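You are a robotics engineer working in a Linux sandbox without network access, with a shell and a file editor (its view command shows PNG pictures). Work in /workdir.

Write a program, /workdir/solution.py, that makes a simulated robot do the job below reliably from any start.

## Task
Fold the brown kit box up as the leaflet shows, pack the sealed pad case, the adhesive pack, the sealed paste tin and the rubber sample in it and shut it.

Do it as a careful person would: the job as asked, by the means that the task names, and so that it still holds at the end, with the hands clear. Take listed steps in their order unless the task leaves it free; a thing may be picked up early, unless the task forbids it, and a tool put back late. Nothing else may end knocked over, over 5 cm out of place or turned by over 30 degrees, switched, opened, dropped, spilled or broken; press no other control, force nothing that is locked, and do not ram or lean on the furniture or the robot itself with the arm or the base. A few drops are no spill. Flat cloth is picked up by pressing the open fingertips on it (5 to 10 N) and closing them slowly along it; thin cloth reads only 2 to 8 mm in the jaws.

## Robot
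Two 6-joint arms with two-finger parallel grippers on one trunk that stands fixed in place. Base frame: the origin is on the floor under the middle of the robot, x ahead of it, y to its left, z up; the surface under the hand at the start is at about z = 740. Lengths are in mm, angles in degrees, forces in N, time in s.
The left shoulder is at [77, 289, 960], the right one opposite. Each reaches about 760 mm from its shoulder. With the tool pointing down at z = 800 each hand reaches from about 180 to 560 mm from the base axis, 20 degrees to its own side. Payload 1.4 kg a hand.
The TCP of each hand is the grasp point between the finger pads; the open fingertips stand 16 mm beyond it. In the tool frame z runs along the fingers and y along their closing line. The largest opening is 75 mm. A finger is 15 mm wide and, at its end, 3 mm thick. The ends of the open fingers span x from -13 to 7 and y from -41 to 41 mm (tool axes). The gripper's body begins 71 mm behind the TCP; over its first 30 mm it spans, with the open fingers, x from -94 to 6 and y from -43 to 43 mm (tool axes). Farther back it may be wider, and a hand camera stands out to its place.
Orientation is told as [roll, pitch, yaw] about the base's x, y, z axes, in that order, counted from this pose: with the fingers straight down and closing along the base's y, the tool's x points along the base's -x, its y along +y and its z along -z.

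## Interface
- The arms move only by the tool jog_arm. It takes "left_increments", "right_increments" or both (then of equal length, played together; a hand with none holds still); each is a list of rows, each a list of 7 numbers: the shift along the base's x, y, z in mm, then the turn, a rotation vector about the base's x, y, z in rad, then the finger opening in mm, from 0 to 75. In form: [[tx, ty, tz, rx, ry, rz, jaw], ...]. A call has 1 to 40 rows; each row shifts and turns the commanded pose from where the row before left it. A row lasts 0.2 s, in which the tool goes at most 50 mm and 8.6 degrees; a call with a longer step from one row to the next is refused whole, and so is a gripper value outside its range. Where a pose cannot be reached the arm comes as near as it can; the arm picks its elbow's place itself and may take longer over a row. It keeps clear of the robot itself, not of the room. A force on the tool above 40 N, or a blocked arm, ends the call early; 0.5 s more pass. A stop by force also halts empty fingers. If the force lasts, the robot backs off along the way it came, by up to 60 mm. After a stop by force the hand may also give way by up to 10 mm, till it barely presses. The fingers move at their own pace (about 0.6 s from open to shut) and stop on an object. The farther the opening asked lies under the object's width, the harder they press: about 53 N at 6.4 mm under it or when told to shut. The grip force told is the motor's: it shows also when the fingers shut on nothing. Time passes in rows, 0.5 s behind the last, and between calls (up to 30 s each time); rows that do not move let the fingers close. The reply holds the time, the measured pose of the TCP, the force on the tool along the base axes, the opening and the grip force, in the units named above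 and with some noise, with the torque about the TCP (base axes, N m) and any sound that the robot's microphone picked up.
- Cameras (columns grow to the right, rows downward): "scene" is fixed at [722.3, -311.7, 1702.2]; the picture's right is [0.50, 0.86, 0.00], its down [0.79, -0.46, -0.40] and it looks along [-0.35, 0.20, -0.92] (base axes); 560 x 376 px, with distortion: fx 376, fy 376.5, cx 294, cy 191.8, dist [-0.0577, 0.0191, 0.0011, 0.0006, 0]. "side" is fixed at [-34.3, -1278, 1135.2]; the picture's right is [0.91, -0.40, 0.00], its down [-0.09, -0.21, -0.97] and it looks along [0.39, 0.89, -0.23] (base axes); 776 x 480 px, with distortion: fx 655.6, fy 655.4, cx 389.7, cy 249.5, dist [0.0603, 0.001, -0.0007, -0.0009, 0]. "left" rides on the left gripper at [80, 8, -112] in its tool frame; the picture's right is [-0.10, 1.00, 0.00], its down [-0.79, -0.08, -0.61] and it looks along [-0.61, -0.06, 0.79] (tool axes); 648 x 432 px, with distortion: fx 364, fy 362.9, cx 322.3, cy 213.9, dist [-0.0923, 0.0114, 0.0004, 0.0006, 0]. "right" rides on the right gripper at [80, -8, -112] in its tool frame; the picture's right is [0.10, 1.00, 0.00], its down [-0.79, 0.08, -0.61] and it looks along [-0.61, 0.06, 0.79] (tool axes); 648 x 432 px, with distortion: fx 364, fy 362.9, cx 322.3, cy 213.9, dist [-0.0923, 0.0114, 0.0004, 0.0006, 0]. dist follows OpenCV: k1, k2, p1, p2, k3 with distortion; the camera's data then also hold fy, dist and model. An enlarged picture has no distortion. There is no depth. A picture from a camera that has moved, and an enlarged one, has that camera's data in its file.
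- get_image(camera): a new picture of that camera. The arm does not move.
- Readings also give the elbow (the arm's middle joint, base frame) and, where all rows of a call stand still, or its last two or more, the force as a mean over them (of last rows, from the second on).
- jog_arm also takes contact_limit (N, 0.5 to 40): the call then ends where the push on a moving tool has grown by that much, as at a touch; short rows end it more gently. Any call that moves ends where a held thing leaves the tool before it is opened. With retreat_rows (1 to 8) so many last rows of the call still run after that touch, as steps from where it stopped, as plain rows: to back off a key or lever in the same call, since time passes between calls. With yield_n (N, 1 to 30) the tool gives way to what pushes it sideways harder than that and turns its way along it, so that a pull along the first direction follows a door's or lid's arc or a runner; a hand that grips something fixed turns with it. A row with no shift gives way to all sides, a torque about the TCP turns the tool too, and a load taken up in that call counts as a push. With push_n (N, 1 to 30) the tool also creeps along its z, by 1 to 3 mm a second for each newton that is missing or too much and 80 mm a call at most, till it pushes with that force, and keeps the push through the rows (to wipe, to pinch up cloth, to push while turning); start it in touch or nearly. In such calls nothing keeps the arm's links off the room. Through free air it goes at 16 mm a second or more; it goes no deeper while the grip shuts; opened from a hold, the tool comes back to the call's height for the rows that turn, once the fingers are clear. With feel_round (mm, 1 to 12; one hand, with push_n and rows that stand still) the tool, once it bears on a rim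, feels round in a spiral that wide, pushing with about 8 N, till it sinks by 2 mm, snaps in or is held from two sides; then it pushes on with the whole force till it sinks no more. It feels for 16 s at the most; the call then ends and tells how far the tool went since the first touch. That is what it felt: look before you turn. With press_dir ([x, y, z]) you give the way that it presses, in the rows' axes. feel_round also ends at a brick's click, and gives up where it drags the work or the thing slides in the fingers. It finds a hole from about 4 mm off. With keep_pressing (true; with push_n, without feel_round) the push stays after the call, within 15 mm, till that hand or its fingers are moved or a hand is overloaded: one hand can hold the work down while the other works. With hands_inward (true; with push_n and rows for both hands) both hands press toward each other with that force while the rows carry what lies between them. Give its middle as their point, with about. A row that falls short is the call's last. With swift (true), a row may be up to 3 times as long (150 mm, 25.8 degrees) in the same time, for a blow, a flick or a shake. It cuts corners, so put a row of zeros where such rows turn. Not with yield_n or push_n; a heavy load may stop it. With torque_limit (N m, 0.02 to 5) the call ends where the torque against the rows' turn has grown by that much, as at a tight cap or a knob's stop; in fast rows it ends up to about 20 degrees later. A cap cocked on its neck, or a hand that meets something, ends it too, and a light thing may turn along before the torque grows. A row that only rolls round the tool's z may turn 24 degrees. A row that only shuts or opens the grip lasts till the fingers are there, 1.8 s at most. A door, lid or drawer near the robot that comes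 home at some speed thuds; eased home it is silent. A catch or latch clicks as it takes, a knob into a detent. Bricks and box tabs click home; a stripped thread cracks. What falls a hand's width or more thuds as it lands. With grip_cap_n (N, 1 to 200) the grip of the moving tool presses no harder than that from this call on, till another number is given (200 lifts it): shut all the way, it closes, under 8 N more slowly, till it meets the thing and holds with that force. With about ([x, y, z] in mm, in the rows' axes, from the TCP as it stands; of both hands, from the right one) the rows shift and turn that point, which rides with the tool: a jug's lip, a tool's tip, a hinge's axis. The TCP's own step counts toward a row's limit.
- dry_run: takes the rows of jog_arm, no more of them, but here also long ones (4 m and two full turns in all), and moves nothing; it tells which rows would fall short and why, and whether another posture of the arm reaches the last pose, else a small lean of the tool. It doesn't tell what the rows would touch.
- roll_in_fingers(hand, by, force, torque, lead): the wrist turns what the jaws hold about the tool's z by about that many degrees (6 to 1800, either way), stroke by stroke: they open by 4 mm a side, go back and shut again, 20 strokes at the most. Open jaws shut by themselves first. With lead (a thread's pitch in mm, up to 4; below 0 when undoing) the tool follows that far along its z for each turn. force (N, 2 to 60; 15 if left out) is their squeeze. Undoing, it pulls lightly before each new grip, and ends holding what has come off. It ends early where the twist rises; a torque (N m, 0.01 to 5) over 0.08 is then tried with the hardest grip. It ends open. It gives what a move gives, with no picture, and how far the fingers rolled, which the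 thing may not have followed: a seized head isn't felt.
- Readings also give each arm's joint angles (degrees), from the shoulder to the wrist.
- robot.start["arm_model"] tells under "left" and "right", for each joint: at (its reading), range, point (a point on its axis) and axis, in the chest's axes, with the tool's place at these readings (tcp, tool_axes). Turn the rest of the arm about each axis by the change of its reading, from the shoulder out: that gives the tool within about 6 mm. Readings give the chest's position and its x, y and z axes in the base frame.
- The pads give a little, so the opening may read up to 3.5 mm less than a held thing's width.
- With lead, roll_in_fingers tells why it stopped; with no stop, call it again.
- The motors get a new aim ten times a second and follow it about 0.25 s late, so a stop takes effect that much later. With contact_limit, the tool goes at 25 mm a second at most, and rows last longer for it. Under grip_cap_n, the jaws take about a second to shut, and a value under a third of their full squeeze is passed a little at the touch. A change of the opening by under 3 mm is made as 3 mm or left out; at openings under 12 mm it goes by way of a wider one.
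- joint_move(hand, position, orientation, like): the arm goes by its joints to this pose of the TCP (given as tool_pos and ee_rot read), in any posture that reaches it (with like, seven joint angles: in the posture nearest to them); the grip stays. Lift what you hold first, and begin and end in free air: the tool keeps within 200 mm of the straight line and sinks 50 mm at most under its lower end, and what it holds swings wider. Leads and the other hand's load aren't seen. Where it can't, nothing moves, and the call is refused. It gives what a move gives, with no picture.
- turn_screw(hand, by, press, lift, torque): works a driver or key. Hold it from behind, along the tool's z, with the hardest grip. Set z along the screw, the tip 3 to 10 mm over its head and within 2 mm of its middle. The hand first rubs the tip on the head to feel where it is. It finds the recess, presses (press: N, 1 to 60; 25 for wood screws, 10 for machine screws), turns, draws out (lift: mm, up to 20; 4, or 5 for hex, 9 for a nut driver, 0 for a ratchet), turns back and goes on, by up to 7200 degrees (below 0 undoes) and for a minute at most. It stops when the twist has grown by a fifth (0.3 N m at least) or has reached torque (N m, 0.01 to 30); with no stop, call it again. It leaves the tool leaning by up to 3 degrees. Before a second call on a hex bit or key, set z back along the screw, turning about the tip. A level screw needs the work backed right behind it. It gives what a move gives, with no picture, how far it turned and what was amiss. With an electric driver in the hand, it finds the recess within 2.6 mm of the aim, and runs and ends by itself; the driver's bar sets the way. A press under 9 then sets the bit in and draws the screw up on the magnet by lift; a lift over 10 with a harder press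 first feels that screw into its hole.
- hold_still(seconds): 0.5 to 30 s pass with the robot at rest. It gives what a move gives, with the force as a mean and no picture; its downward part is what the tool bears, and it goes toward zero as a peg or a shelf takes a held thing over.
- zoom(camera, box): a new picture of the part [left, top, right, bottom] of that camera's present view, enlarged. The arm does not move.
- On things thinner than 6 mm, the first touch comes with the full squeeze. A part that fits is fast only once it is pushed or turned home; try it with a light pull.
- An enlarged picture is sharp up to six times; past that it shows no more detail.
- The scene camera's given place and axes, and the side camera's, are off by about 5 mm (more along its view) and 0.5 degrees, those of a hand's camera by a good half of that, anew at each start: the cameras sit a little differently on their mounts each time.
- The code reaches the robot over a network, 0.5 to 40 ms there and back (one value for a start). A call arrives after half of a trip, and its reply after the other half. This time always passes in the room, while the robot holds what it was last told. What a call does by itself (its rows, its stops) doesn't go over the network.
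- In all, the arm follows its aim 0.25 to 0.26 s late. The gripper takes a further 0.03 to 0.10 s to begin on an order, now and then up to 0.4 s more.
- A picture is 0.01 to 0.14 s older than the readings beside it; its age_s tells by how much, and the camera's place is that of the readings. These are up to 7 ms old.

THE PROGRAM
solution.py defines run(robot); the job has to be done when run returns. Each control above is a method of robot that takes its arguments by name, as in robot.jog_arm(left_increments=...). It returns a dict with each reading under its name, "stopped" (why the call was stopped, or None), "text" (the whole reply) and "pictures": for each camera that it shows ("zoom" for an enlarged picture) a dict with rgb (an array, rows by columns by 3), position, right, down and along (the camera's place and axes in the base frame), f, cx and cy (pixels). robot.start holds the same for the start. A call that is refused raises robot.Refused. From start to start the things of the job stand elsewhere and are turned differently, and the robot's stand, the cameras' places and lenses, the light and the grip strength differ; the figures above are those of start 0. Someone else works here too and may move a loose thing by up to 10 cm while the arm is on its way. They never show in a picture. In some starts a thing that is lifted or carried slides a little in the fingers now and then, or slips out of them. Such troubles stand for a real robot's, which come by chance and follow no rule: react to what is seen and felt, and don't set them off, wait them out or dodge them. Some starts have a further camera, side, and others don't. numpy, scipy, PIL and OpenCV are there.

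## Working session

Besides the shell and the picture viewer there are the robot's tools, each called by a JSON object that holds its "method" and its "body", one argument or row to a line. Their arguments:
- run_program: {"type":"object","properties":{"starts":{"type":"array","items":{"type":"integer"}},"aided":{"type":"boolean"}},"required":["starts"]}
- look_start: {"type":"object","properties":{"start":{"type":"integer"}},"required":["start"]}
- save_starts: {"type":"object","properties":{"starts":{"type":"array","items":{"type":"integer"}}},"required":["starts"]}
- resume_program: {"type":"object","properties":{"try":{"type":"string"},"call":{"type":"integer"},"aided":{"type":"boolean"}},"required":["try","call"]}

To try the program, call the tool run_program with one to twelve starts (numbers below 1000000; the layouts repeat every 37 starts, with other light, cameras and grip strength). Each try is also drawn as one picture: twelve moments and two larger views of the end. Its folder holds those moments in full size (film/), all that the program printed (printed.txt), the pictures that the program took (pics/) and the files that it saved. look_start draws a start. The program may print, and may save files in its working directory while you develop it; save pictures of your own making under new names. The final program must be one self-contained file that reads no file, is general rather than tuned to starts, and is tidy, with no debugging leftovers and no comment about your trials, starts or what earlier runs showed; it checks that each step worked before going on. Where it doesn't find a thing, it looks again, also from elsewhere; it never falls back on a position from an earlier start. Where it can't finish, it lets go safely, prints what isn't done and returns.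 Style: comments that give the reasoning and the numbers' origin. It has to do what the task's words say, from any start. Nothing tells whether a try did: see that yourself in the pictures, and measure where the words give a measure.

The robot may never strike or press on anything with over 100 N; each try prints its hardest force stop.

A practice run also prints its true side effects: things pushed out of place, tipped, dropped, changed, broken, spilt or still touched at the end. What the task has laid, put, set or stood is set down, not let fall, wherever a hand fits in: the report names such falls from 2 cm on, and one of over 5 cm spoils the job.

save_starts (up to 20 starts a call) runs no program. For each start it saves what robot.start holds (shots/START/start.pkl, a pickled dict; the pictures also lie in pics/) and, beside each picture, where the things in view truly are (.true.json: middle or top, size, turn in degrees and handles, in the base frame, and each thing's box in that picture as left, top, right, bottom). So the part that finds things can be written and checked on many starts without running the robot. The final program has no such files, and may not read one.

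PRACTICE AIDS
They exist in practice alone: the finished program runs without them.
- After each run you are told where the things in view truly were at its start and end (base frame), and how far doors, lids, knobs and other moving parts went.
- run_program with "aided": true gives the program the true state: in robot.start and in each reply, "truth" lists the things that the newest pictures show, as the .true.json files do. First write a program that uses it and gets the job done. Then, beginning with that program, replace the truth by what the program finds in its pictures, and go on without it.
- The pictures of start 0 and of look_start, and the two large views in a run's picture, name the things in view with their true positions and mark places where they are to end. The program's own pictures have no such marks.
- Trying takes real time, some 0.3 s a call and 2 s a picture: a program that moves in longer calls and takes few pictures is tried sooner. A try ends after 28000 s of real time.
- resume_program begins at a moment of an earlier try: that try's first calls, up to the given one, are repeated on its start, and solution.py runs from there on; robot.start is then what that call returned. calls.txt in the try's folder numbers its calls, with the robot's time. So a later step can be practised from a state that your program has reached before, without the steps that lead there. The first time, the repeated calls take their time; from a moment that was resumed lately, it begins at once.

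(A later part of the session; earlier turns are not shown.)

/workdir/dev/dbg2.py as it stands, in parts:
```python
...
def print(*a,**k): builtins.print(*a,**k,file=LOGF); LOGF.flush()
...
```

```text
truly, parts that move: brown kit box right front ear turns from 90 (shut) to 0 (open) degrees: -0 at the start, -0 to 151.1 on the way, 89.6 at the end; brown kit box right side turns from 90 (shut) to 0 (open) degrees: 0 at the start, 0 to 122.6 on the way, 89.6 at the end; brown kit box front wall turns from 90 (shut) to 0 (open) degrees: -0 at the start, -0.3 to 90.5 on the way, 89.5 at the end; brown kit box wall top turns from 90 (shut) to 0 (open) degrees: -0 at the start, -0 to 98.4 on the way, 92.5 at the end; brown kit box inner wall turns from 90 (shut) to 0 (open) degrees: -0 at the start, -0.1 to 99.7 on the way, 86.7 at the end; brown kit box right back ear turns from 90 (shut) to 0 (open) degrees: 0 at the start, -0.9 to 163.4 on the way, 89.5 at the end; brown kit box left front ear turns from 90 (shut) to 0 (open) degrees: -0 at the start, -21 to 150.4 on the way, 89.6 at the end; brown kit box back wall turns from 90 (shut) to 0 (open) degrees: -0 at the start, -2.2 to 90.6 on the way, 87.8 at the end
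The box is folded, packed and shut.

start 188: the program ran to its end; ended at 1645 s after 882 calls; force stops 0; side effects: none; picture: runs/114_start188/film.png
truly, at the start (base frame, mm): brown kit box middle [410.0, -85.0, 741.0], turned 177.0 degrees; sealed pad case middle [373.0, 201.0, 749.0], turned -108.0 degrees; brown kit box inside top [410.0, -87.0, 743.0], turned 177.0 degrees; adhesive pack middle [505.0, 221.0, 750.0], turned -160.0 degrees; sealed paste tin middle [285.0, 125.0, 749.0], turned 11.0 degrees; rubber sample middle [611.0, 147.0, 749.0], turned 38.0 degrees; brown kit box right side middle [292.0, -78.0, 741.0], turned to 0.0 degrees (shut 90.0, open 0.0); brown kit box right back ear middle [286.0, -191.0, 741.0], turned to 0.0 degrees (shut 90.0, open 0.0); brown kit box right front ear middle [299.0, 34.0, 741.0], turned to -0.0 degrees (shut 90.0, open 0.0); brown kit box back wall middle [403.0, -198.0, 741.0], turned to -0.0 degrees (shut 90.0, open 0.0); brown kit box front wall middle [417.0, 28.0, 741.0], turned to -0.0 degrees (shut 90.0, open 0.0); brown kit box wall top middle [418.0, 58.0, 741.0], turned to -0.0 degrees (shut 90.0, open 0.0); brown kit box left side middle [528.0, -92.0, 741.0], turned to 0.0 degrees (shut 90.0, open 0.0); brown kit box inner wall middle [420.0, 87.0, 741.0], turned to -0.0 degrees (shut 90.0, open 0.0); brown kit box right lid wing middle [289.0, -303.0, 741.0], turned to 0.0 degrees (shut 90.0, open 0.0); brown kit box lid middle [397.0, -306.0, 741.0], turned to 0.0 degrees (shut 90.0, open 0.0)
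truly, at the end (base frame, mm): brown kit box middle [408.0, -26.0, 741.0], turned 164.0 degrees; sealed pad case middle [432.0, -70.0, 752.0], turned 74.0 degrees; brown kit box inside top [407.0, -28.0, 743.0], turned 164.0 degrees; adhesive pack middle [357.0, -53.0, 753.0], turned 164.0 degrees; sealed paste tin middle [447.0, -1.0, 752.0], turned 43.0 degrees; rubber sample middle [367.0, 17.0, 752.0], turned 67.0 degrees; bored stopper middle [380.0, -518.0, 762.0], turned -90.0 degrees; bored stopper middle [380.0, -588.0, 762.0], turned -90.0 degrees; bored stopper middle [380.0, -658.0, 762.0], turned -90.0 degrees; ageing tube middle [465.0, -518.0, 803.0], turned -90.0 degrees; ageing tube middle [465.0, -588.0, 803.0], turned -90.0 degrees; tube board middle [420.0, -588.0, 759.0], turned -90.0 degrees; ageing tube middle [465.0, -658.0, 803.0], turned -90.0 degrees; brown kit box right front ear middle [370.0, 71.0, 768.0], turned to 89.6 degrees (shut 90.0, open 0.0); brown kit box wall top middle [430.0, 54.0, 794.0], turned to 90.8 degrees (shut 90.0, open 0.0); brown kit box front wall middle [431.0, 57.0, 768.0], turned to 89.5 degrees (shut 90.0, open 0.0)
truly, parts that move: brown kit box right side turns from 90 (shut) to 0 (open) degrees: 0 at the start, 0 to 122.9 on the way, 89.7 at the end; brown kit box right back ear turns from 90 (shut) to 0 (open) degrees: 0 at the start, 0 to 166 on the way, 89.5 at the end; brown kit box right front ear turns from 90 (shut) to 0 (open) degrees: -0 at the start, -0 to 151.1 on the way, 89.6 at the end; brown kit box back wall turns from 90 (shut) to 0 (open) degrees: -0 at the start, -2.2 to 90.6 on the way, 87.9 at the end; brown kit box front wall turns from 90 (shut) to 0 (open) degrees: -0 at the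 start, -0.2 to 90.5 on the way, 89.5 at the end; brown kit box wall top turns from 90 (shut) to 0 (open) degrees: -0 at the start, -0 to 98.4 on the way, 90.8 at the end; brown kit box left side turns from 90 (shut) to 0 (open) degrees: 0 at the start, 0 to 149 on the way, 89.6 at the end; brown kit box inner wall turns from 90 (shut) to 0 (open) degrees: -0 at the start, -0 to 108.9 on the way, 88.5 at the end
Beginning the step anew: the wings or the flap do not stay folded
The box is folded, packed and shut.

start 189: the program ran to its end; ended at 1635 s after 839 calls; force stops 2, the hardest at 40 N; side effects: none; picture: runs/114_start189/film.png
truly, at the start (base frame, mm): brown kit box middle [342.0, -186.0, 741.0], turned -172.0 degrees; sealed pad case middle [298.0, 89.0, 749.0], turned -176.0 degrees; brown kit box inside top [342.0, -188.0, 743.0], turned -172.0 degrees; adhesive pack middle [560.0, 117.0, 750.0], turned -146.0 degrees; sealed paste tin middle [388.0, 95.0, 749.0], turned -46.0 degrees; rubber sample middle [506.0, 6.0, 749.0], turned -172.0 degrees; brown kit box inner wall middle [316.0, -15.0, 741.0], turned to -0.0 degrees (shut 90.0, open 0.0); brown kit box front wall middle [325.0, -74.0, 741.0], turned to -0.0 degrees (shut 90.0, open 0.0); brown kit box wall top middle [321.0, -44.0, 741.0], turned to -0.0 degrees (shut 90.0, open 0.0); brown kit box right side middle [225.0, -203.0, 741.0], turned to 0.0 degrees (shut 90.0, open 0.0); brown kit box right front ear middle [209.0, -92.0, 741.0], turned to -0.0 degrees (shut 90.0, open 0.0); brown kit box left side middle [459.0, -169.0, 741.0], turned to 0.0 degrees (shut 90.0, open 0.0); brown kit box back wall middle [359.0, -298.0, 741.0], turned to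 -0.0 degrees (shut 90.0, open 0.0); brown kit box left front ear middle [442.0, -57.0, 741.0], turned to -0.0 degrees (shut 90.0, open 0.0); brown kit box right back ear middle [242.0, -315.0, 741.0], turned to 0.0 degrees (shut 90.0, open 0.0); brown kit box left back ear middle [475.0, -280.0, 741.0], turned to 0.0 degrees (shut 90.0, open 0.0)
truly, at the end (base frame, mm): brown kit box middle [375.0, -90.0, 741.0], turned 180.0 degrees; sealed pad case middle [333.0, -57.0, 752.0], turned -135.0 degrees; brown kit box inside top [375.0, -92.0, 743.0], turned 180.0 degrees; adhesive pack middle [413.0, -58.0, 753.0], turned 136.0 degrees; sealed paste tin middle [334.0, -124.0, 752.0], turned -103.0 degrees; rubber sample middle [411.0, -124.0, 752.0], turned 173.0 degrees; bored stopper middle [330.0, -618.0, 762.0], turned -90.0 degrees; ageing tube middle [415.0, -618.0, 803.0], turned -90.0 degrees; bored stopper middle [330.0, -688.0, 762.0], turned -90.0 degrees; ageing tube middle [415.0, -688.0, 803.0], turned -90.0 degrees; tube board middle [370.0, -688.0, 759.0], turned -90.0 degrees; bored stopper middle [330.0, -758.0, 762.0], turned -90.0 degrees; ageing tube middle [415.0, -758.0, 803.0], turned -90.0 degrees; brown kit box right front ear middle [313.0, -7.0, 768.0], turned to 89.6 degrees (shut 90.0, open 0.0); brown kit box wall top middle [375.0, -7.0, 795.0], turned to 89.9 degrees (shut 90.0, open 0.0); brown kit box right back ear middle [312.0, -173.0, 768.0], turned to 89.4 degrees (shut 90.0, open 0.0)
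truly, parts that move: brown kit box inner wall turns from 90 (shut) to 0 (open) degrees: -0 at the start, -0 to 110.3 on the way, 89.3 at the end; brown kit box front wall turns from 90 (shut) to 0 (open) degrees: -0 at the start, -0.2 to 90.5 on the way, 89.5 at the end; brown kit box wall top turns from 90 (shut) to 0 (open) degrees: -0 at the start, -0.1 to 98.4 on the way, 89.9 at the end; brown kit box right side turns from 90 (shut) to 0 (open) degrees: 0 at the start, 0 to 126.3 on the way, 89.7 at the end; brown kit box right front ear turns from 90 (shut) to 0 (open) degrees: -0 at the start, -0 to 150.4 on the way, 89.6 at the end; brown kit box left side turns from 90 (shut) to 0 (open) degrees: 0 at the start, 0 to 146.4 on the way, 89.2 at the end; brown kit box back wall turns from 90 (shut) to 0 (open) degrees: -0 at the start, -1.4 to 90.5 on the way, 87.2 at the end; brown kit box left front ear turns from 90 (shut) to 0 (open) degrees: -0 at the start, -23.7 to 149.6 on the way, 89.6 at the end
Backing off. the inner wall did not go down
Backing off. right hand: stopped in row 6 (right hand): the force on the tool passed its limit at 40 N (the readings are from after the stop); the commanded pose is now the measured one
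Backing off. right hand: stopped in row 2 (right hand): the force on the tool passed its limit at 40 N (the readings are from after the stop); the commanded pose is now the measured one
The box is folded, packed and shut.

start 190: the program ran to its end; ended at 1420 s after 735 calls; force stops 1, the hardest at 40 N; side effects: none; picture: runs/114_start190/film.png
truly, at the start (base frame, mm): brown kit box middle [395.0, -190.0, 741.0], turned 165.0 degrees; sealed pad case middle [430.0, 73.0, 749.0], turned -163.0 degrees; brown kit box inside top [395.0, -192.0, 743.0], turned 165.0 degrees; adhesive pack middle [551.0, 139.0, 750.0], turned 76.0 degrees; sealed paste tin middle [329.0, 84.0, 749.0], turned 125.0 degrees; rubber sample middle [585.0, 33.0, 749.0], turned -10.0 degrees; brown kit box right side middle [281.0, -160.0, 741.0], turned to -0.0 degrees (shut 90.0, open 0.0); brown kit box right front ear middle [310.0, -51.0, 741.0], turned to -0.0 degrees (shut 90.0, open 0.0); brown kit box front wall middle [425.0, -81.0, 741.0], turned to -0.0 degrees (shut 90.0, open 0.0); brown kit box right back ear middle [252.0, -269.0, 741.0], turned to 0.0 degrees (shut 90.0, open 0.0); brown kit box wall top middle [432.0, -52.0, 741.0], turned to -0.0 degrees (shut 90.0, open 0.0); brown kit box back wall middle [366.0, -300.0, 741.0], turned to -0.0 degrees (shut 90.0, open 0.0); brown kit box inner wall middle [440.0, -24.0, 741.0], turned to -0.0 degrees (shut 90.0, open 0.0); brown kit box left side middle [510.0, -221.0, 741.0], turned to 0.0 degrees (shut 90.0, open 0.0); brown kit box left front ear middle [538.0, -112.0, 741.0], turned to -0.0 degrees (shut 90.0, open 0.0); brown kit box right lid wing middle [234.0, -380.0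, 741.0], turned to 0.0 degrees (shut 90.0, open 0.0)
truly, at the end (base frame, mm): brown kit box middle [355.0, -143.0, 741.0], turned 178.0 degrees; sealed pad case middle [312.0, -176.0, 752.0], turned 88.0 degrees; brown kit box inside top [355.0, -145.0, 743.0], turned 178.0 degrees; adhesive pack middle [393.0, -113.0, 753.0], turned 132.0 degrees; sealed paste tin middle [392.0, -191.0, 752.0], turned 157.0 degrees; rubber sample middle [314.0, -109.0, 752.0], turned -76.0 degrees; bored stopper middle [380.0, -618.0, 762.0], turned -90.0 degrees; bored stopper middle [380.0, -688.0, 762.0], turned -90.0 degrees; ageing tube middle [465.0, -618.0, 803.0], turned -90.0 degrees; ageing tube middle [465.0, -688.0, 803.0], turned -90.0 degrees; tube board middle [420.0, -688.0, 759.0], turned -90.0 degrees; bored stopper middle [380.0, -758.0, 762.0], turned -90.0 degrees; ageing tube middle [465.0, -758.0, 803.0], turned -90.0 degrees; brown kit box right back ear middle [290.0, -224.0, 768.0], turned to 90.9 degrees (shut 90.0, open 0.0); brown kit box back wall middle [353.0, -230.0, 768.0], turned to 88.1 degrees (shut 90.0, open 0.0); brown kit box left back ear middle [415.0, -228.0, 768.0], turned to 90.5 degrees (shut 90.0, open 0.0)
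truly, parts that move: brown kit box right side turns from 90 (shut) to 0 (open) degrees: -0 at the start, -0 to 125.1 on the way, 89.6 at the end; brown kit box right front ear turns from 90 (shut) to 0 (open) degrees: -0 at the start, -1 to 148.4 on the way, 89.6 at the end; brown kit box front wall turns from 90 (shut) to 0 (open) degrees: -0 at the start, -0.8 to 90.5 on the way, 89.5 at the end; brown kit box right back ear turns from 90 (shut) to 0 (open) degrees: 0 at the start, 0 to 164.9 on the way, 90.9 at the end; brown kit box wall top turns from 90 (shut) to 0 (open) degrees: -0 at the start, -0.1 to 98.5 on the way, 88.5 at the end; brown kit box back wall turns from 90 (shut) to 0 (open) degrees: -0 at the start, -1.7 to 90.6 on the way, 88.1 at the end; brown kit box inner wall turns from 90 (shut) to 0 (open) degrees: -0 at the start, -0.1 to 109.9 on the way, 90.7 at the end; brown kit box left side turns from 90 (shut) to 0 (open) degrees: 0 at the start, 0 to 149.1 on the way, 89.6 at the end
Backing off. right hand: stopped in row 4 (right hand): the force on the tool passed its limit at 40 N (the readings are from after the stop); the commanded pose is now the measured one
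The box is folded, packed and shut.

start 191: the program ran to its end; ended at 1415 s after 747 calls; force stops 1, the hardest at 40 N; side effects: none; picture: runs/114_start191/film.png
truly, at the start (base frame, mm): brown kit box middle [435.0, -67.0, 741.0], turned 166.0 degrees; sealed pad case middle [502.0, 233.0, 749.0], turned -55.0 degrees; brown kit box inside top [434.0, -69.0, 743.0], turned 166.0 degrees; adhesive pack middle [631.0, 197.0, 750.0], turned 160.0 degrees; sealed paste tin middle [605.0, 276.0, 749.0], turned -88.0 degrees; rubber sample middle [396.0, 252.0, 749.0], turned -115.0 degrees; brown kit box right side middle [320.0, -38.0, 741.0], turned to -0.0 degrees (shut 90.0, open 0.0); brown kit box right back ear middle [293.0, -147.0, 741.0], turned to 0.0 degrees (shut 90.0, open 0.0); brown kit box right front ear middle [348.0, 71.0, 741.0], turned to -0.0 degrees (shut 90.0, open 0.0); brown kit box back wall middle [407.0, -177.0, 741.0], turned to -0.0 degrees (shut 90.0, open 0.0); brown kit box right lid wing middle [275.0, -258.0, 741.0], turned to 0.0 degrees (shut 90.0, open 0.0); brown kit box front wall middle [463.0, 43.0, 741.0], turned to -0.0 degrees (shut 90.0, open 0.0); brown kit box wall top middle [470.0, 72.0, 741.0], turned to -0.0 degrees (shut 90.0, open 0.0); brown kit box inner wall middle [477.0, 100.0, 741.0], turned to -0.0 degrees (shut 90.0, open 0.0); brown kit box lid middle [380.0, -281.0, 741.0], turned to -0.0 degrees (shut 90.0, open 0.0); brown kit box left side middle [549.0, -96.0, 741.0], turned to 0.0 degrees (shut 90.0, open 0.0)
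truly, at the end (base frame, mm): brown kit box middle [400.0, 67.0, 741.0], turned 167.0 degrees; sealed pad case middle [427.0, 22.0, 752.0], turned -103.0 degrees; brown kit box inside top [400.0, 65.0, 743.0], turned 167.0 degrees; adhesive pack middle [350.0, 40.0, 753.0], turned 145.0 degrees; sealed paste tin middle [442.0, 86.0, 752.0], turned -98.0 degrees; rubber sample middle [362.0, 104.0, 752.0], turned -143.0 degrees; bored stopper middle [430.0, -538.0, 762.0], turned -90.0 degrees; brown kit box right front ear middle [358.0, 162.0, 768.0], turned to 89.6 degrees (shut 90.0, open 0.0); bored stopper middle [430.0, -468.0, 762.0], turned -90.0 degrees; bored stopper middle [430.0, -608.0, 762.0], turned -90.0 degrees; brown kit box wall top middle [419.0, 148.0, 794.0], turned to 90.9 degrees (shut 90.0, open 0.0); brown kit box front wall middle [420.0, 152.0, 768.0], turned to 89.5 degrees (shut 90.0, open 0.0); brown kit box inner wall middle [418.0, 145.0, 768.0], turned to 88.3 degrees (shut 90.0, open 0.0); brown kit box lid flap middle [417.0, 141.0, 766.0], turned to 87.1 degrees (shut 90.0, open 0.0); ageing tube middle [515.0, -538.0, 803.0], turned -90.0 degrees; brown kit box right side middle [311.0, 88.0, 768.0], turned to 89.7 degrees (shut 90.0, open 0.0)
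truly, parts that move: brown kit box right side turns from 90 (shut) to 0 (open) degrees: -0 at the start, -0 to 115.7 on the way, 89.7 at the end; brown kit box right back ear turns from 90 (shut) to 0 (open) degrees: 0 at the start, 0 to 165.4 on the way, 93.1 at the end; brown kit box right front ear turns from 90 (shut) to 0 (open) degrees: -0 at the start, -0 to 150.8 on the way, 89.6 at the end; brown kit box back wall turns from 90 (shut) to 0 (open) degrees: -0 at the start, -2.2 to 90.5 on the way, 89.4 at the end; brown kit box right lid wing turns from 90 (shut) to 0 (open) degrees: 0 at the start, 0 to 168.2 on the way, 93.1 at the end; brown kit box front wall turns from 90 (shut) to 0 (open) degrees: -0 at the start, -0.2 to 90.5 on the way, 89.5 at the end; brown kit box wall top turns from 90 (shut) to 0 (open) degrees: -0 at the start, -0.1 to 97.6 on the way, 90.9 at the end; brown kit box inner wall turns from 90 (shut) to 0 (open) degrees: -0 at the start, -0.1 to 109.1 on the way, 88.3 at the end
Backing off. right hand: stopped in row 11 (right hand): the force on the tool passed its limit at 40 N (the readings are from after the stop); the commanded pose is now the measured one
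The box is folded, packed and shut.

start 192: the program ran to its end; ended at 1692 s after 897 calls; force stops 1, the hardest at 40 N; side effects: none; picture: runs/114_start192/film.png
truly, at the start (base frame, mm): brown kit box middle [404.0, -225.0, 741.0], turned 170.0 degrees; sealed pad case middle [486.0, 6.0, 749.0], turned -83.0 degrees; brown kit box inside top [403.0, -226.0, 743.0], turned 170.0 degrees; adhesive pack middle [309.0, 53.0, 750.0], turned 146.0 degrees; sealed paste tin middle [575.0, 67.0, 749.0], turned 96.0 degrees; rubber sample middle [416.0, 8.0, 749.0], turned -25.0 degrees; brown kit box inner wall middle [433.0, -54.0, 741.0], turned to -0.0 degrees (shut 90.0, open 0.0); brown kit box right front ear middle [306.0, -94.0, 741.0], turned to -0.0 degrees (shut 90.0, open 0.0); brown kit box right side middle [287.0, -205.0, 741.0], turned to 0.0 degrees (shut 90.0, open 0.0); brown kit box wall top middle [428.0, -83.0, 741.0], turned to -0.0 degrees (shut 90.0, open 0.0); brown kit box front wall middle [423.0, -113.0, 741.0], turned to -0.0 degrees (shut 90.0, open 0.0); brown kit box right back ear middle [269.0, -316.0, 741.0], turned to 0.0 degrees (shut 90.0, open 0.0); brown kit box back wall middle [385.0, -336.0, 741.0], turned to -0.0 degrees (shut 90.0, open 0.0); brown kit box left front ear middle [539.0, -133.0, 741.0], turned to -0.0 degrees (shut 90.0, open 0.0); brown kit box left side middle [520.0, -244.0, 741.0], turned to 0.0 degrees (shut 90.0, open 0.0); brown kit box right lid wing middle [260.0, -428.0, 741.0], turned to 0.0 degrees (shut 90.0, open 0.0)
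truly, at the end (base frame, mm): brown kit box middle [358.0, -125.0, 741.0], turned -180.0 degrees; sealed pad case middle [312.0, -158.0, 752.0], turned -90.0 degrees; brown kit box inside top [358.0, -127.0, 743.0], turned -180.0 degrees; adhesive pack middle [393.0, -166.0, 753.0], turned 1.0 degrees; sealed paste tin middle [395.0, -86.0, 752.0], turned 24.0 degrees; rubber sample middle [315.0, -91.0, 752.0], turned -53.0 degrees; bored stopper middle [380.0, -668.0, 762.0], turned -90.0 degrees; ageing tube middle [465.0, -668.0, 803.0], turned -90.0 degrees; bored stopper middle [380.0, -738.0, 762.0], turned -90.0 degrees; ageing tube middle [465.0, -738.0, 803.0], turned -90.0 degrees; tube board middle [420.0, -738.0, 759.0], turned -90.0 degrees; bored stopper middle [380.0, -808.0, 762.0], turned -90.0 degrees; brown kit box right back ear middle [295.0, -208.0, 768.0], turned to 90.2 degrees (shut 90.0, open 0.0); brown kit box back wall middle [358.0, -212.0, 768.0], turned to 88.2 degrees (shut 90.0, open 0.0); ageing tube middle [465.0, -808.0, 803.0], turned -90.0 degrees; brown kit box left back ear middle [420.0, -208.0, 768.0], turned to 90.1 degrees (shut 90.0, open 0.0)
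truly, parts that move: brown kit box inner wall turns from 90 (shut) to 0 (open) degrees: -0 at the start, -1.5 to 109.6 on the way, 89.2 at the end; brown kit box right front ear turns from 90 (shut) to 0 (open) degrees: -0 at the start, -0.8 to 148.8 on the way, 89.6 at the end; brown kit box right side turns from 90 (shut) to 0 (open) degrees: 0 at the start, 0 to 122.4 on the way, 89.6 at the end; brown kit box wall top turns from 90 (shut) to 0 (open) degrees: -0 at the start, -0.1 to 98.4 on the way, 90.1 at the end; brown kit box front wall turns from 90 (shut) to 0 (open) degrees: -0 at the start, -1.5 to 90.5 on the way, 89.5 at the end; brown kit box right back ear turns from 90 (shut) to 0 (open) degrees: 0 at the start, 0 to 166.9 on the way, 90.2 at the end; brown kit box back wall turns from 90 (shut) to 0 (open) degrees: -0 at the start, -1.6 to 90.5 on the way, 88.2 at the end; brown kit box left front ear turns from 90 (shut) to 0 (open) degrees: -0 at the start, -23.2 to 149.5 on the way, 89.6 at the end
Backing off. right hand: stopped in row 4 (right hand): the force on the tool passed its limit at 40 N (the readings are from after the stop); the commanded pose is now the measured one
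Backing off. nothing is in the fingers
The box is folded, packed and shut.

start 193: the program ran to its end; ended at 1635 s after 763 calls; force stops 0; side effects: none; picture: runs/114_start193/film.png
truly, at the start (base frame, mm): brown kit box middle [367.0, -127.0, 741.0], turned 162.0 degrees; sealed pad case middle [493.0, 134.0, 749.0], turned 45.0 degrees; brown kit box inside top [366.0, -129.0, 743.0], turned 162.0 degrees; adhesive pack middle [385.0, 173.0, 750.0], turned -73.0 degrees; sealed paste tin middle [254.0, 153.0, 749.0], turned 1.0 degrees; rubber sample middle [270.0, 235.0, 749.0], turned -53.0 degrees; brown kit box right side middle [254.0, -91.0, 741.0], turned to 0.0 degrees (shut 90.0, open 0.0); brown kit box front wall middle [401.0, -19.0, 741.0], turned to -0.0 degrees (shut 90.0, open 0.0); brown kit box right front ear middle [289.0, 16.0, 741.0], turned to -0.0 degrees (shut 90.0, open 0.0); brown kit box wall top middle [410.0, 9.0, 741.0], turned to -0.0 degrees (shut 90.0, open 0.0); brown kit box right back ear middle [220.0, -198.0, 741.0], turned to 0.0 degrees (shut 90.0, open 0.0); brown kit box back wall middle [332.0, -235.0, 741.0], turned to -0.0 degrees (shut 90.0, open 0.0); brown kit box inner wall middle [419.0, 37.0, 741.0], turned to -0.0 degrees (shut 90.0, open 0.0); brown kit box left side middle [479.0, -163.0, 741.0], turned to 0.0 degrees (shut 90.0, open 0.0); brown kit box left front ear middle [513.0, -56.0, 741.0], turned to -0.0 degrees (shut 90.0, open 0.0); brown kit box left back ear middle [445.0, -270.0, 741.0], turned to 0.0 degrees (shut 90.0, open 0.0)
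truly, at the end (base frame, mm): brown kit box middle [380.0, 1.0, 742.0], turned 168.0 degrees; sealed pad case middle [493.0, 207.0, 749.0], turned -22.0 degrees; brown kit box inside top [380.0, -1.0, 743.0], turned 168.0 degrees; adhesive pack middle [385.0, 173.0, 750.0], turned -73.0 degrees; sealed paste tin middle [254.0, 153.0, 749.0], turned 1.0 degrees; rubber sample middle [270.0, 235.0, 749.0], turned -53.0 degrees; bored stopper middle [330.0, -518.0, 762.0], turned -90.0 degrees; bored stopper middle [330.0, -588.0, 762.0], turned -90.0 degrees; ageing tube middle [415.0, -518.0, 803.0], turned -90.0 degrees; ageing tube middle [415.0, -588.0, 803.0], turned -90.0 degrees; bored stopper middle [330.0, -658.0, 762.0], turned -90.0 degrees; tube board middle [370.0, -588.0, 759.0], turned -90.0 degrees; ageing tube middle [415.0, -658.0, 803.0], turned -90.0 degrees; brown kit box lid flap middle [314.0, -308.0, 759.0], turned to 52.8 degrees (shut 90.0, open 0.0); brown kit box right front ear middle [330.0, 99.0, 775.0], turned to 84.7 degrees (shut 90.0, open 0.0); brown kit box wall top middle [406.0, 119.0, 785.0], turned to 47.7 degrees (shut 90.0, open 0.0)
truly, parts that move: brown kit box right side turns from 90 (shut) to 0 (open) degrees: 0 at the start, 0 to 123.8 on the way, 75 at the end; brown kit box front wall turns from 90 (shut) to 0 (open) degrees: -0 at the start, -0.6 to 90.5 on the way, 48.6 at the end; brown kit box right front ear turns from 90 (shut) to 0 (open) degrees: -0 at the start, -0 to 150.3 on the way, 84.7 at the end; brown kit box wall top turns from 90 (shut) to 0 (open) degrees: -0 at the start, -0.1 to 97.7 on the way, 47.7 at the end; brown kit box right back ear turns from 90 (shut) to 0 (open) degrees: 0 at the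 start, 0 to 164.8 on the way, 91.5 at the end; brown kit box back wall turns from 90 (shut) to 0 (open) degrees: -0 at the start, -0.8 to 0.6 on the way, -0 at the end; brown kit box inner wall turns from 90 (shut) to 0 (open) degrees: -0 at the start, -0.1 to 110.7 on the way, 59.4 at the end; brown kit box left side turns from 90 (shut) to 0 (open) degrees: 0 at the start, 0 to 149.2 on the way, 87.2 at the end
Backing off. right hand: right hand out of reach, approached as far as the arm can: row 1 (row 1: the arm can't take that pose from this posture; short by 0.0 mm and 3.0 degrees)
Backing off. left hand: left hand out of reach, approached as far as the arm can: row 7 (row 7: the arm would meet the other arm; short by 10.0 mm and 0.0 degrees)
Beginning the step anew: no free way for the right hand
Beginning the step anew: no room for the hands (far wing)
Beginning the step anew: the lid does not stay up
Beginning the step anew: the lid does not stay up
Beginning the step anew: the lid does not stay up
Beginning the step anew: the lid does not stay up
Stopped: the lid does not stay up. Not done: raise the lid, pack the four things, shut the lid

start 194: the program ran to its end; ended at 3802 s after 1486 calls; force stops 2, the hardest at 40 N; side effects: none; picture: runs/114_start194/film.png
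truly, at the start (base frame, mm): brown kit box middle [427.0, -192.0, 741.0], turned -167.0 degrees; sealed pad case middle [510.0, 47.0, 749.0], turned -4.0 degrees; brown kit box inside top [427.0, -193.0, 743.0], turned -167.0 degrees; adhesive pack middle [635.0, 62.0, 750.0], turned 16.0 degrees; sealed paste tin middle [424.0, 122.0, 749.0], turned -58.0 degrees; rubber sample middle [369.0, 49.0, 749.0], turned 111.0 degrees; brown kit box right side middle [312.0, -218.0, 741.0], turned to 0.0 degrees (shut 90.0, open 0.0); brown kit box right front ear middle [287.0, -109.0, 741.0], turned to -0.0 degrees (shut 90.0, open 0.0); brown kit box right back ear middle [337.0, -328.0, 741.0], turned to 0.0 degrees (shut 90.0, open 0.0); brown kit box inner wall middle [388.0, -23.0, 741.0], turned to -0.0 degrees (shut 90.0, open 0.0); brown kit box front wall middle [401.0, -81.0, 741.0], turned to -0.0 degrees (shut 90.0, open 0.0); brown kit box back wall middle [452.0, -302.0, 741.0], turned to -0.0 degrees (shut 90.0, open 0.0); brown kit box wall top middle [395.0, -52.0, 741.0], turned to -0.0 degrees (shut 90.0, open 0.0); brown kit box left side middle [542.0, -165.0, 741.0], turned to 0.0 degrees (shut 90.0, open 0.0); brown kit box right lid wing middle [373.0, -435.0, 741.0], turned to 0.0 degrees (shut 90.0, open 0.0); brown kit box left front ear middle [516.0, -55.0, 741.0], turned to -0.0 degrees (shut 90.0, open 0.0)
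truly, at the end (base frame, mm): brown kit box middle [425.0, -186.0, 742.0], turned -166.0 degrees; sealed pad case middle [520.0, 140.0, 749.0], turned -10.0 degrees; brown kit box inside top [425.0, -188.0, 743.0], turned -166.0 degrees; adhesive pack middle [635.0, 62.0, 750.0], turned 16.0 degrees; sealed paste tin middle [424.0, 122.0, 749.0], turned -58.0 degrees; rubber sample middle [368.0, 52.0, 749.0], turned 110.0 degrees; brown kit box right lid wing middle [375.0, -430.0, 742.0], turned to 0.3 degrees (shut 90.0, open 0.0); bored stopper middle [430.0, -618.0, 762.0], turned -90.0 degrees; bored stopper middle [430.0, -688.0, 762.0], turned -90.0 degrees; ageing tube middle [515.0, -618.0, 803.0], turned -90.0 degrees; brown kit box right back ear middle [370.0, -286.0, 779.0], turned to 88.1 degrees (shut 90.0, open 0.0); brown kit box lid flap middle [503.0, -501.0, 742.0], turned to 0.3 degrees (shut 90.0, open 0.0); brown kit box lid middle [478.0, -401.0, 742.0], turned to 1.2 degrees (shut 90.0, open 0.0); ageing tube middle [515.0, -688.0, 803.0], turned -90.0 degrees; bored stopper middle [430.0, -758.0, 762.0], turned -90.0 degrees; tube board middle [470.0, -688.0, 759.0], turned -90.0 degrees
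truly, parts that move: brown kit box right side turns from 90 (shut) to 0 (open) degrees: 0 at the start, 0 to 109.6 on the way, 63.7 at the end; brown kit box right front ear turns from 90 (shut) to 0 (open) degrees: -0 at the start, -0.4 to 149 on the way, 53.3 at the end; brown kit box right back ear turns from 90 (shut) to 0 (open) degrees: 0 at the start, 0 to 165.8 on the way, 88.1 at the end; brown kit box inner wall turns from 90 (shut) to 0 (open) degrees: -0 at the start, -6 to 14.8 on the way, 1.3 at the end; brown kit box front wall turns from 90 (shut) to 0 (open) degrees: -0 at the start, -41.5 to 25.2 on the way, 1.8 at the end; brown kit box back wall turns from 90 (shut) to 0 (open) degrees: -0 at the start, -20.1 to 12.3 on the way, -1.4 at the end; brown kit box wall top turns from 90 (shut) to 0 (open) degrees: -0 at the start, -0.1 to 157.8 on the way, 92.3 at the end; brown kit box left side turns from 90 (shut) to 0 (open) degrees: 0 at the start, 0 to 148.8 on the way, 83.9 at the end
Backing off. right hand: stopped in row 2 (right hand): the force on the tool passed its limit at 40 N (the readings are from after the stop); the commanded pose is now the measured one
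Backing off. right hand: stopped in row 3 (right hand): the force on the tool passed its limit at 40 N (the readings are from after the stop); the commanded pose is now the measured one
Backing off. the inner wall did not go down
Backing off. the inner wall did not go down
Backing off. the inner wall did not go down
Backing off. the inner wall did not go down
Backing off. the inner wall did not go down
Backing off. the inner wall did not go down
Beginning the step anew: the ears do not stay folded in
Backing off. the inner wall did not go down
Backing off. the inner wall did not go down
Backing off. the inner wall did not go down
Backing off. the inner wall did not go down
Backing off. the inner wall did not go down
Backing off. the inner wall did not go down
Beginning the step anew: no room for the hands (near front ear)
Beginning the step anew: no room for the hands (near front ear)
Beginning the step anew: no room for the hands (near front ear)
Stopped: no room for the hands (near front ear). Not done: roll the front wall over, fold the wings and the flap, raise the lid, pack the four things, shut the lid

start 195: the program ran to its end; ended at 1730 s after 879 calls; force stops 0; side effects: none; picture: runs/114_start195/film.png
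truly, at the start (base frame, mm): brown kit box middle [435.0, -178.0, 741.0], turned 176.0 degrees; sealed pad case middle [399.0, 112.0, 749.0], turned 16.0 degrees; brown kit box inside top [435.0, -179.0, 743.0], turned 176.0 degrees; adhesive pack middle [533.0, 130.0, 750.0], turned -118.0 degrees; sealed paste tin middle [428.0, 191.0, 749.0], turned 109.0 degrees; rubber sample middle [672.0, 111.0, 749.0], turned -36.0 degrees; brown kit box right front ear middle [326.0, -57.0, 741.0], turned to -0.0 degrees (shut 90.0, open 0.0); brown kit box right side middle [317.0, -169.0, 741.0], turned to 0.0 degrees (shut 90.0, open 0.0); brown kit box front wall middle [443.0, -65.0, 741.0], turned to -0.0 degrees (shut 90.0, open 0.0); brown kit box wall top middle [446.0, -35.0, 741.0], turned to -0.0 degrees (shut 90.0, open 0.0); brown kit box inner wall middle [448.0, -6.0, 741.0], turned to -0.0 degrees (shut 90.0, open 0.0); brown kit box right back ear middle [309.0, -281.0, 741.0], turned to 0.0 degrees (shut 90.0, open 0.0); brown kit box back wall middle [427.0, -291.0, 741.0], turned to -0.0 degrees (shut 90.0, open 0.0); brown kit box left front ear middle [561.0, -74.0, 741.0], turned to -0.0 degrees (shut 90.0, open 0.0); brown kit box left side middle [553.0, -186.0, 741.0], turned to 0.0 degrees (shut 90.0, open 0.0); brown kit box right lid wing middle [311.0, -394.0, 741.0], turned to 0.0 degrees (shut 90.0, open 0.0)
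truly, at the end (base frame, mm): brown kit box middle [419.0, -65.0, 741.0], turned 179.0 degrees; sealed pad case middle [376.0, -94.0, 752.0], turned -92.0 degrees; brown kit box inside top [419.0, -67.0, 743.0], turned 179.0 degrees; adhesive pack middle [458.0, -35.0, 753.0], turned -179.0 degrees; sealed paste tin middle [378.0, -28.0, 752.0], turned 57.0 degrees; rubber sample middle [457.0, -106.0, 752.0], turned -72.0 degrees; bored stopper middle [430.0, -568.0, 762.0], turned -90.0 degrees; bored stopper middle [430.0, -638.0, 762.0], turned -90.0 degrees; ageing tube middle [515.0, -568.0, 803.0], turned -90.0 degrees; bored stopper middle [430.0, -708.0, 762.0], turned -90.0 degrees; ageing tube middle [515.0, -638.0, 803.0], turned -90.0 degrees; tube board middle [470.0, -638.0, 759.0], turned -90.0 degrees; ageing tube middle [515.0, -708.0, 803.0], turned -90.0 degrees; brown kit box right front ear middle [358.0, 20.0, 768.0], turned to 89.6 degrees (shut 90.0, open 0.0); brown kit box wall top middle [421.0, 18.0, 794.0], turned to 91.1 degrees (shut 90.0, open 0.0); brown kit box front wall middle [421.0, 22.0, 768.0], turned to 89.5 degrees (shut 90.0, open 0.0)
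truly, parts that move: brown kit box right front ear turns from 90 (shut) to 0 (open) degrees: -0 at the start, -1.5 to 150 on the way, 89.6 at the end; brown kit box right side turns from 90 (shut) to 0 (open) degrees: 0 at the start, 0 to 127.6 on the way, 89.7 at the end; brown kit box front wall turns from 90 (shut) to 0 (open) degrees: -0 at the start, -0.3 to 90.6 on the way, 89.5 at the end; brown kit box wall top turns from 90 (shut) to 0 (open) degrees: -0 at the start, -0 to 98.5 on the way, 91.1 at the end; brown kit box inner wall turns from 90 (shut) to 0 (open) degrees: -0 at the start, -1.4 to 111.3 on the way, 88.2 at the end; brown kit box right back ear turns from 90 (shut) to 0 (open) degrees: 0 at the start, 0 to 166.4 on the way, 90 at the end; brown kit box back wall turns from 90 (shut) to 0 (open) degrees: -0 at the start, -2.2 to 90.6 on the way, 87.8 at the end; brown kit box left front ear turns from 90 (shut) to 0 (open) degrees: -0 at the start, -29.5 to 146.3 on the way, 89.6 at the end
The box is folded, packed and shut.

start 196: the program ran to its end; ended at 1598 s after 768 calls; force stops 0; side effects: none; picture: runs/114_start196/film.png
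truly, at the start (base frame, mm): brown kit box middle [403.0, -174.0, 741.0], turned 145.0 degrees; sealed pad case middle [450.0, 86.0, 749.0], turned 147.0 degrees; brown kit box inside top [402.0, -175.0, 743.0], turned 145.0 degrees; adhesive pack middle [633.0, 199.0, 750.0], turned -162.0 degrees; sealed paste tin middle [363.0, 70.0, 749.0], turned 165.0 degrees; rubber sample middle [547.0, 133.0, 749.0], turned 40.0 degrees; brown kit box right side middle [305.0, -106.0, 741.0], turned to 0.0 degrees (shut 90.0, open 0.0); brown kit box right back ear middle [242.0, -199.0, 741.0], turned to 0.0 degrees (shut 90.0, open 0.0); brown kit box right front ear middle [369.0, -14.0, 741.0], turned to -0.0 degrees (shut 90.0, open 0.0); brown kit box back wall middle [338.0, -267.0, 741.0], turned to -0.0 degrees (shut 90.0, open 0.0); brown kit box front wall middle [467.0, -80.0, 741.0], turned to -0.0 degrees (shut 90.0, open 0.0); brown kit box wall top middle [484.0, -56.0, 741.0], turned to -0.0 degrees (shut 90.0, open 0.0); brown kit box right lid wing middle [187.0, -297.0, 741.0], turned to 0.0 degrees (shut 90.0, open 0.0); brown kit box inner wall middle [501.0, -31.0, 741.0], turned to -0.0 degrees (shut 90.0, open 0.0); brown kit box left side middle [500.0, -241.0, 741.0], turned to -0.0 degrees (shut 90.0, open 0.0); brown kit box lid middle [277.0, -356.0, 741.0], turned to 0.0 degrees (shut 90.0, open 0.0)
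truly, at the end (base frame, mm): brown kit box middle [371.0, -80.0, 741.0], turned 178.0 degrees; sealed pad case middle [329.0, -110.0, 752.0], turned 87.0 degrees; brown kit box inside top [371.0, -81.0, 743.0], turned 178.0 degrees; adhesive pack middle [412.0, -49.0, 753.0], turned 133.0 degrees; sealed paste tin middle [405.0, -127.0, 752.0], turned -155.0 degrees; rubber sample middle [330.0, -44.0, 752.0], turned 12.0 degrees; bored stopper middle [380.0, -568.0, 762.0], turned -90.0 degrees; bored stopper middle [380.0, -638.0, 762.0], turned -90.0 degrees; ageing tube middle [465.0, -568.0, 803.0], turned -90.0 degrees; ageing tube middle [465.0, -638.0, 803.0], turned -90.0 degrees; bored stopper middle [380.0, -708.0, 762.0], turned -90.0 degrees; tube board middle [420.0, -638.0, 759.0], turned -90.0 degrees; ageing tube middle [465.0, -708.0, 803.0], turned -90.0 degrees; brown kit box right front ear middle [313.0, 6.0, 768.0], turned to 89.6 degrees (shut 90.0, open 0.0); brown kit box wall top middle [375.0, 4.0, 795.0], turned to 89.3 degrees (shut 90.0, open 0.0); brown kit box front wall middle [375.0, 7.0, 768.0], turned to 89.5 degrees (shut 90.0, open 0.0)
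truly, parts that move: brown kit box right side turns from 90 (shut) to 0 (open) degrees: 0 at the start, 0 to 125.5 on the way, 89.6 at the end; brown kit box right back ear turns from 90 (shut) to 0 (open) degrees: 0 at the start, -0.6 to 164.7 on the way, 90.4 at the end; brown kit box right front ear turns from 90 (shut) to 0 (open) degrees: -0 at the start, -1.4 to 146.3 on the way, 89.6 at the end; brown kit box back wall turns from 90 (shut) to 0 (open) degrees: -0 at the start, -2.2 to 90.6 on the way, 87.9 at the end; brown kit box front wall turns from 90 (shut) to 0 (open) degrees: -0 at the start, -2.6 to 90.5 on the way, 89.5 at the end; brown kit box wall top turns from 90 (shut) to 0 (open) degrees: -0 at the start, -0 to 98.5 on the way, 89.3 at the end; brown kit box right lid wing turns from 90 (shut) to 0 (open) degrees: 0 at the start, 0 to 156.5 on the way, 92.3 at the end; brown kit box inner wall turns from 90 (shut) to 0 (open) degrees: -0 at the start, -0 to 109.2 on the way, 90 at the end
Backing off. the inner wall did not go down
Beginning the step anew: no free way for the right hand
Beginning the step anew: no free way for the right hand
The box is folded, packed and shut.
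```

```bash
cd /workdir; ls runs | grep '^114' ; ls runs/114_start186/film; wc -l solution.py; cmp solution.py <(cat solution.py) && echo same
```

```text
114_start185
114_start186
114_start187
114_start188
114_start189
114_start190
114_start191
114_start192
114_start193
114_start194
114_start195
114_start196
00_0s.png
01_72s.png
02_161s.png
03_321s.png
04_628s.png
05_806s.png
06_939s.png
07_1250s.png
08_1446s.png
09_1616s.png
10_1736s.png
11_1855s.png
2714 solution.py
same
```

```bash
cd /workdir; python3 - <<'E'
from PIL import Image, ImageDraw
import glob
ims=[]
for s in range(185,197):
    f=sorted(glob.glob(f'runs/114_start{s}/film/*.png'))[-1]
    im=Image.open(f).convert('RGB'); print(s,f,im.size)
    ims.append((s,im))
w,h=ims[0][1].size
sc=min(1,620/w); W,H=int(w*sc),int(h*sc)
m=Image.new('RGB',(W*3,H*4))
for i,(s,im) in enumerate(ims):
    t=im.resize((W,H)); ImageDraw.Draw(t).text((5,20),str(s),fill=(255,0,0)); m.paste(t,((i%3)*W,(i//3)*H))
m.save('/tmp/ends.png')
E
ls runs/114_start186; for s in 186 187 188 189 190 191 192 195 196; do echo == $s; tail -n 3 runs/114_start$s/printed.txt; done
```

```text
185 runs/114_start185/film/11_1924s.png (640, 400)
186 runs/114_start186/film/11_1855s.png (640, 400)
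187 runs/114_start187/film/11_1572s.png (640, 400)
188 runs/114_start188/film/11_1645s.png (640, 400)
189 runs/114_start189/film/11_1635s.png (640, 400)
190 runs/114_start190/film/11_1420s.png (640, 400)
191 runs/114_start191/film/11_1415s.png (640, 400)
192 runs/114_start192/film/11_1692s.png (640, 400)
193 runs/114_start193/film/11_1635s.png (640, 400)
194 runs/114_start194/film/11_3802s.png (640, 400)
195 runs/114_start195/film/11_1730s.png (640, 400)
196 runs/114_start196/film/11_1598s.png (640, 400)
calls.txt
film
film.png
pics
printed.txt
solution.py
== 186
Backing off. no free way for the right hand
Backing off. left hand: stopped in row 2 (left hand): the force on the tool passed its limit at 40 N (the readings are from after the stop); the commanded pose is now the measured one
The box is folded, packed and shut.
== 187
The box is folded, packed and shut.
== 188
Beginning the step anew: the wings or the flap do not stay folded
The box is folded, packed and shut.
== 189
Backing off. right hand: stopped in row 6 (right hand): the force on the tool passed its limit at 40 N (the readings are from after the stop); the commanded pose is now the measured one
Backing off. right hand: stopped in row 2 (right hand): the force on the tool passed its limit at 40 N (the readings are from after the stop); the commanded pose is now the measured one
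The box is folded, packed and shut.
== 190
Backing off. right hand: stopped in row 4 (right hand): the force on the tool passed its limit at 40 N (the readings are from after the stop); the commanded pose is now the measured one
The box is folded, packed and shut.
== 191
Backing off. right hand: stopped in row 11 (right hand): the force on the tool passed its limit at 40 N (the readings are from after the stop); the commanded pose is now the measured one
The box is folded, packed and shut.
== 192
Backing off. right hand: stopped in row 4 (right hand): the force on the tool passed its limit at 40 N (the readings are from after the stop); the commanded pose is now the measured one
Backing off. nothing is in the fingers
The box is folded, packed and shut.
== 195
The box is folded, packed and shut.
== 196
Beginning the step anew: no free way for the right hand
Beginning the step anew: no free way for the right hand
The box is folded, packed and shut.
```

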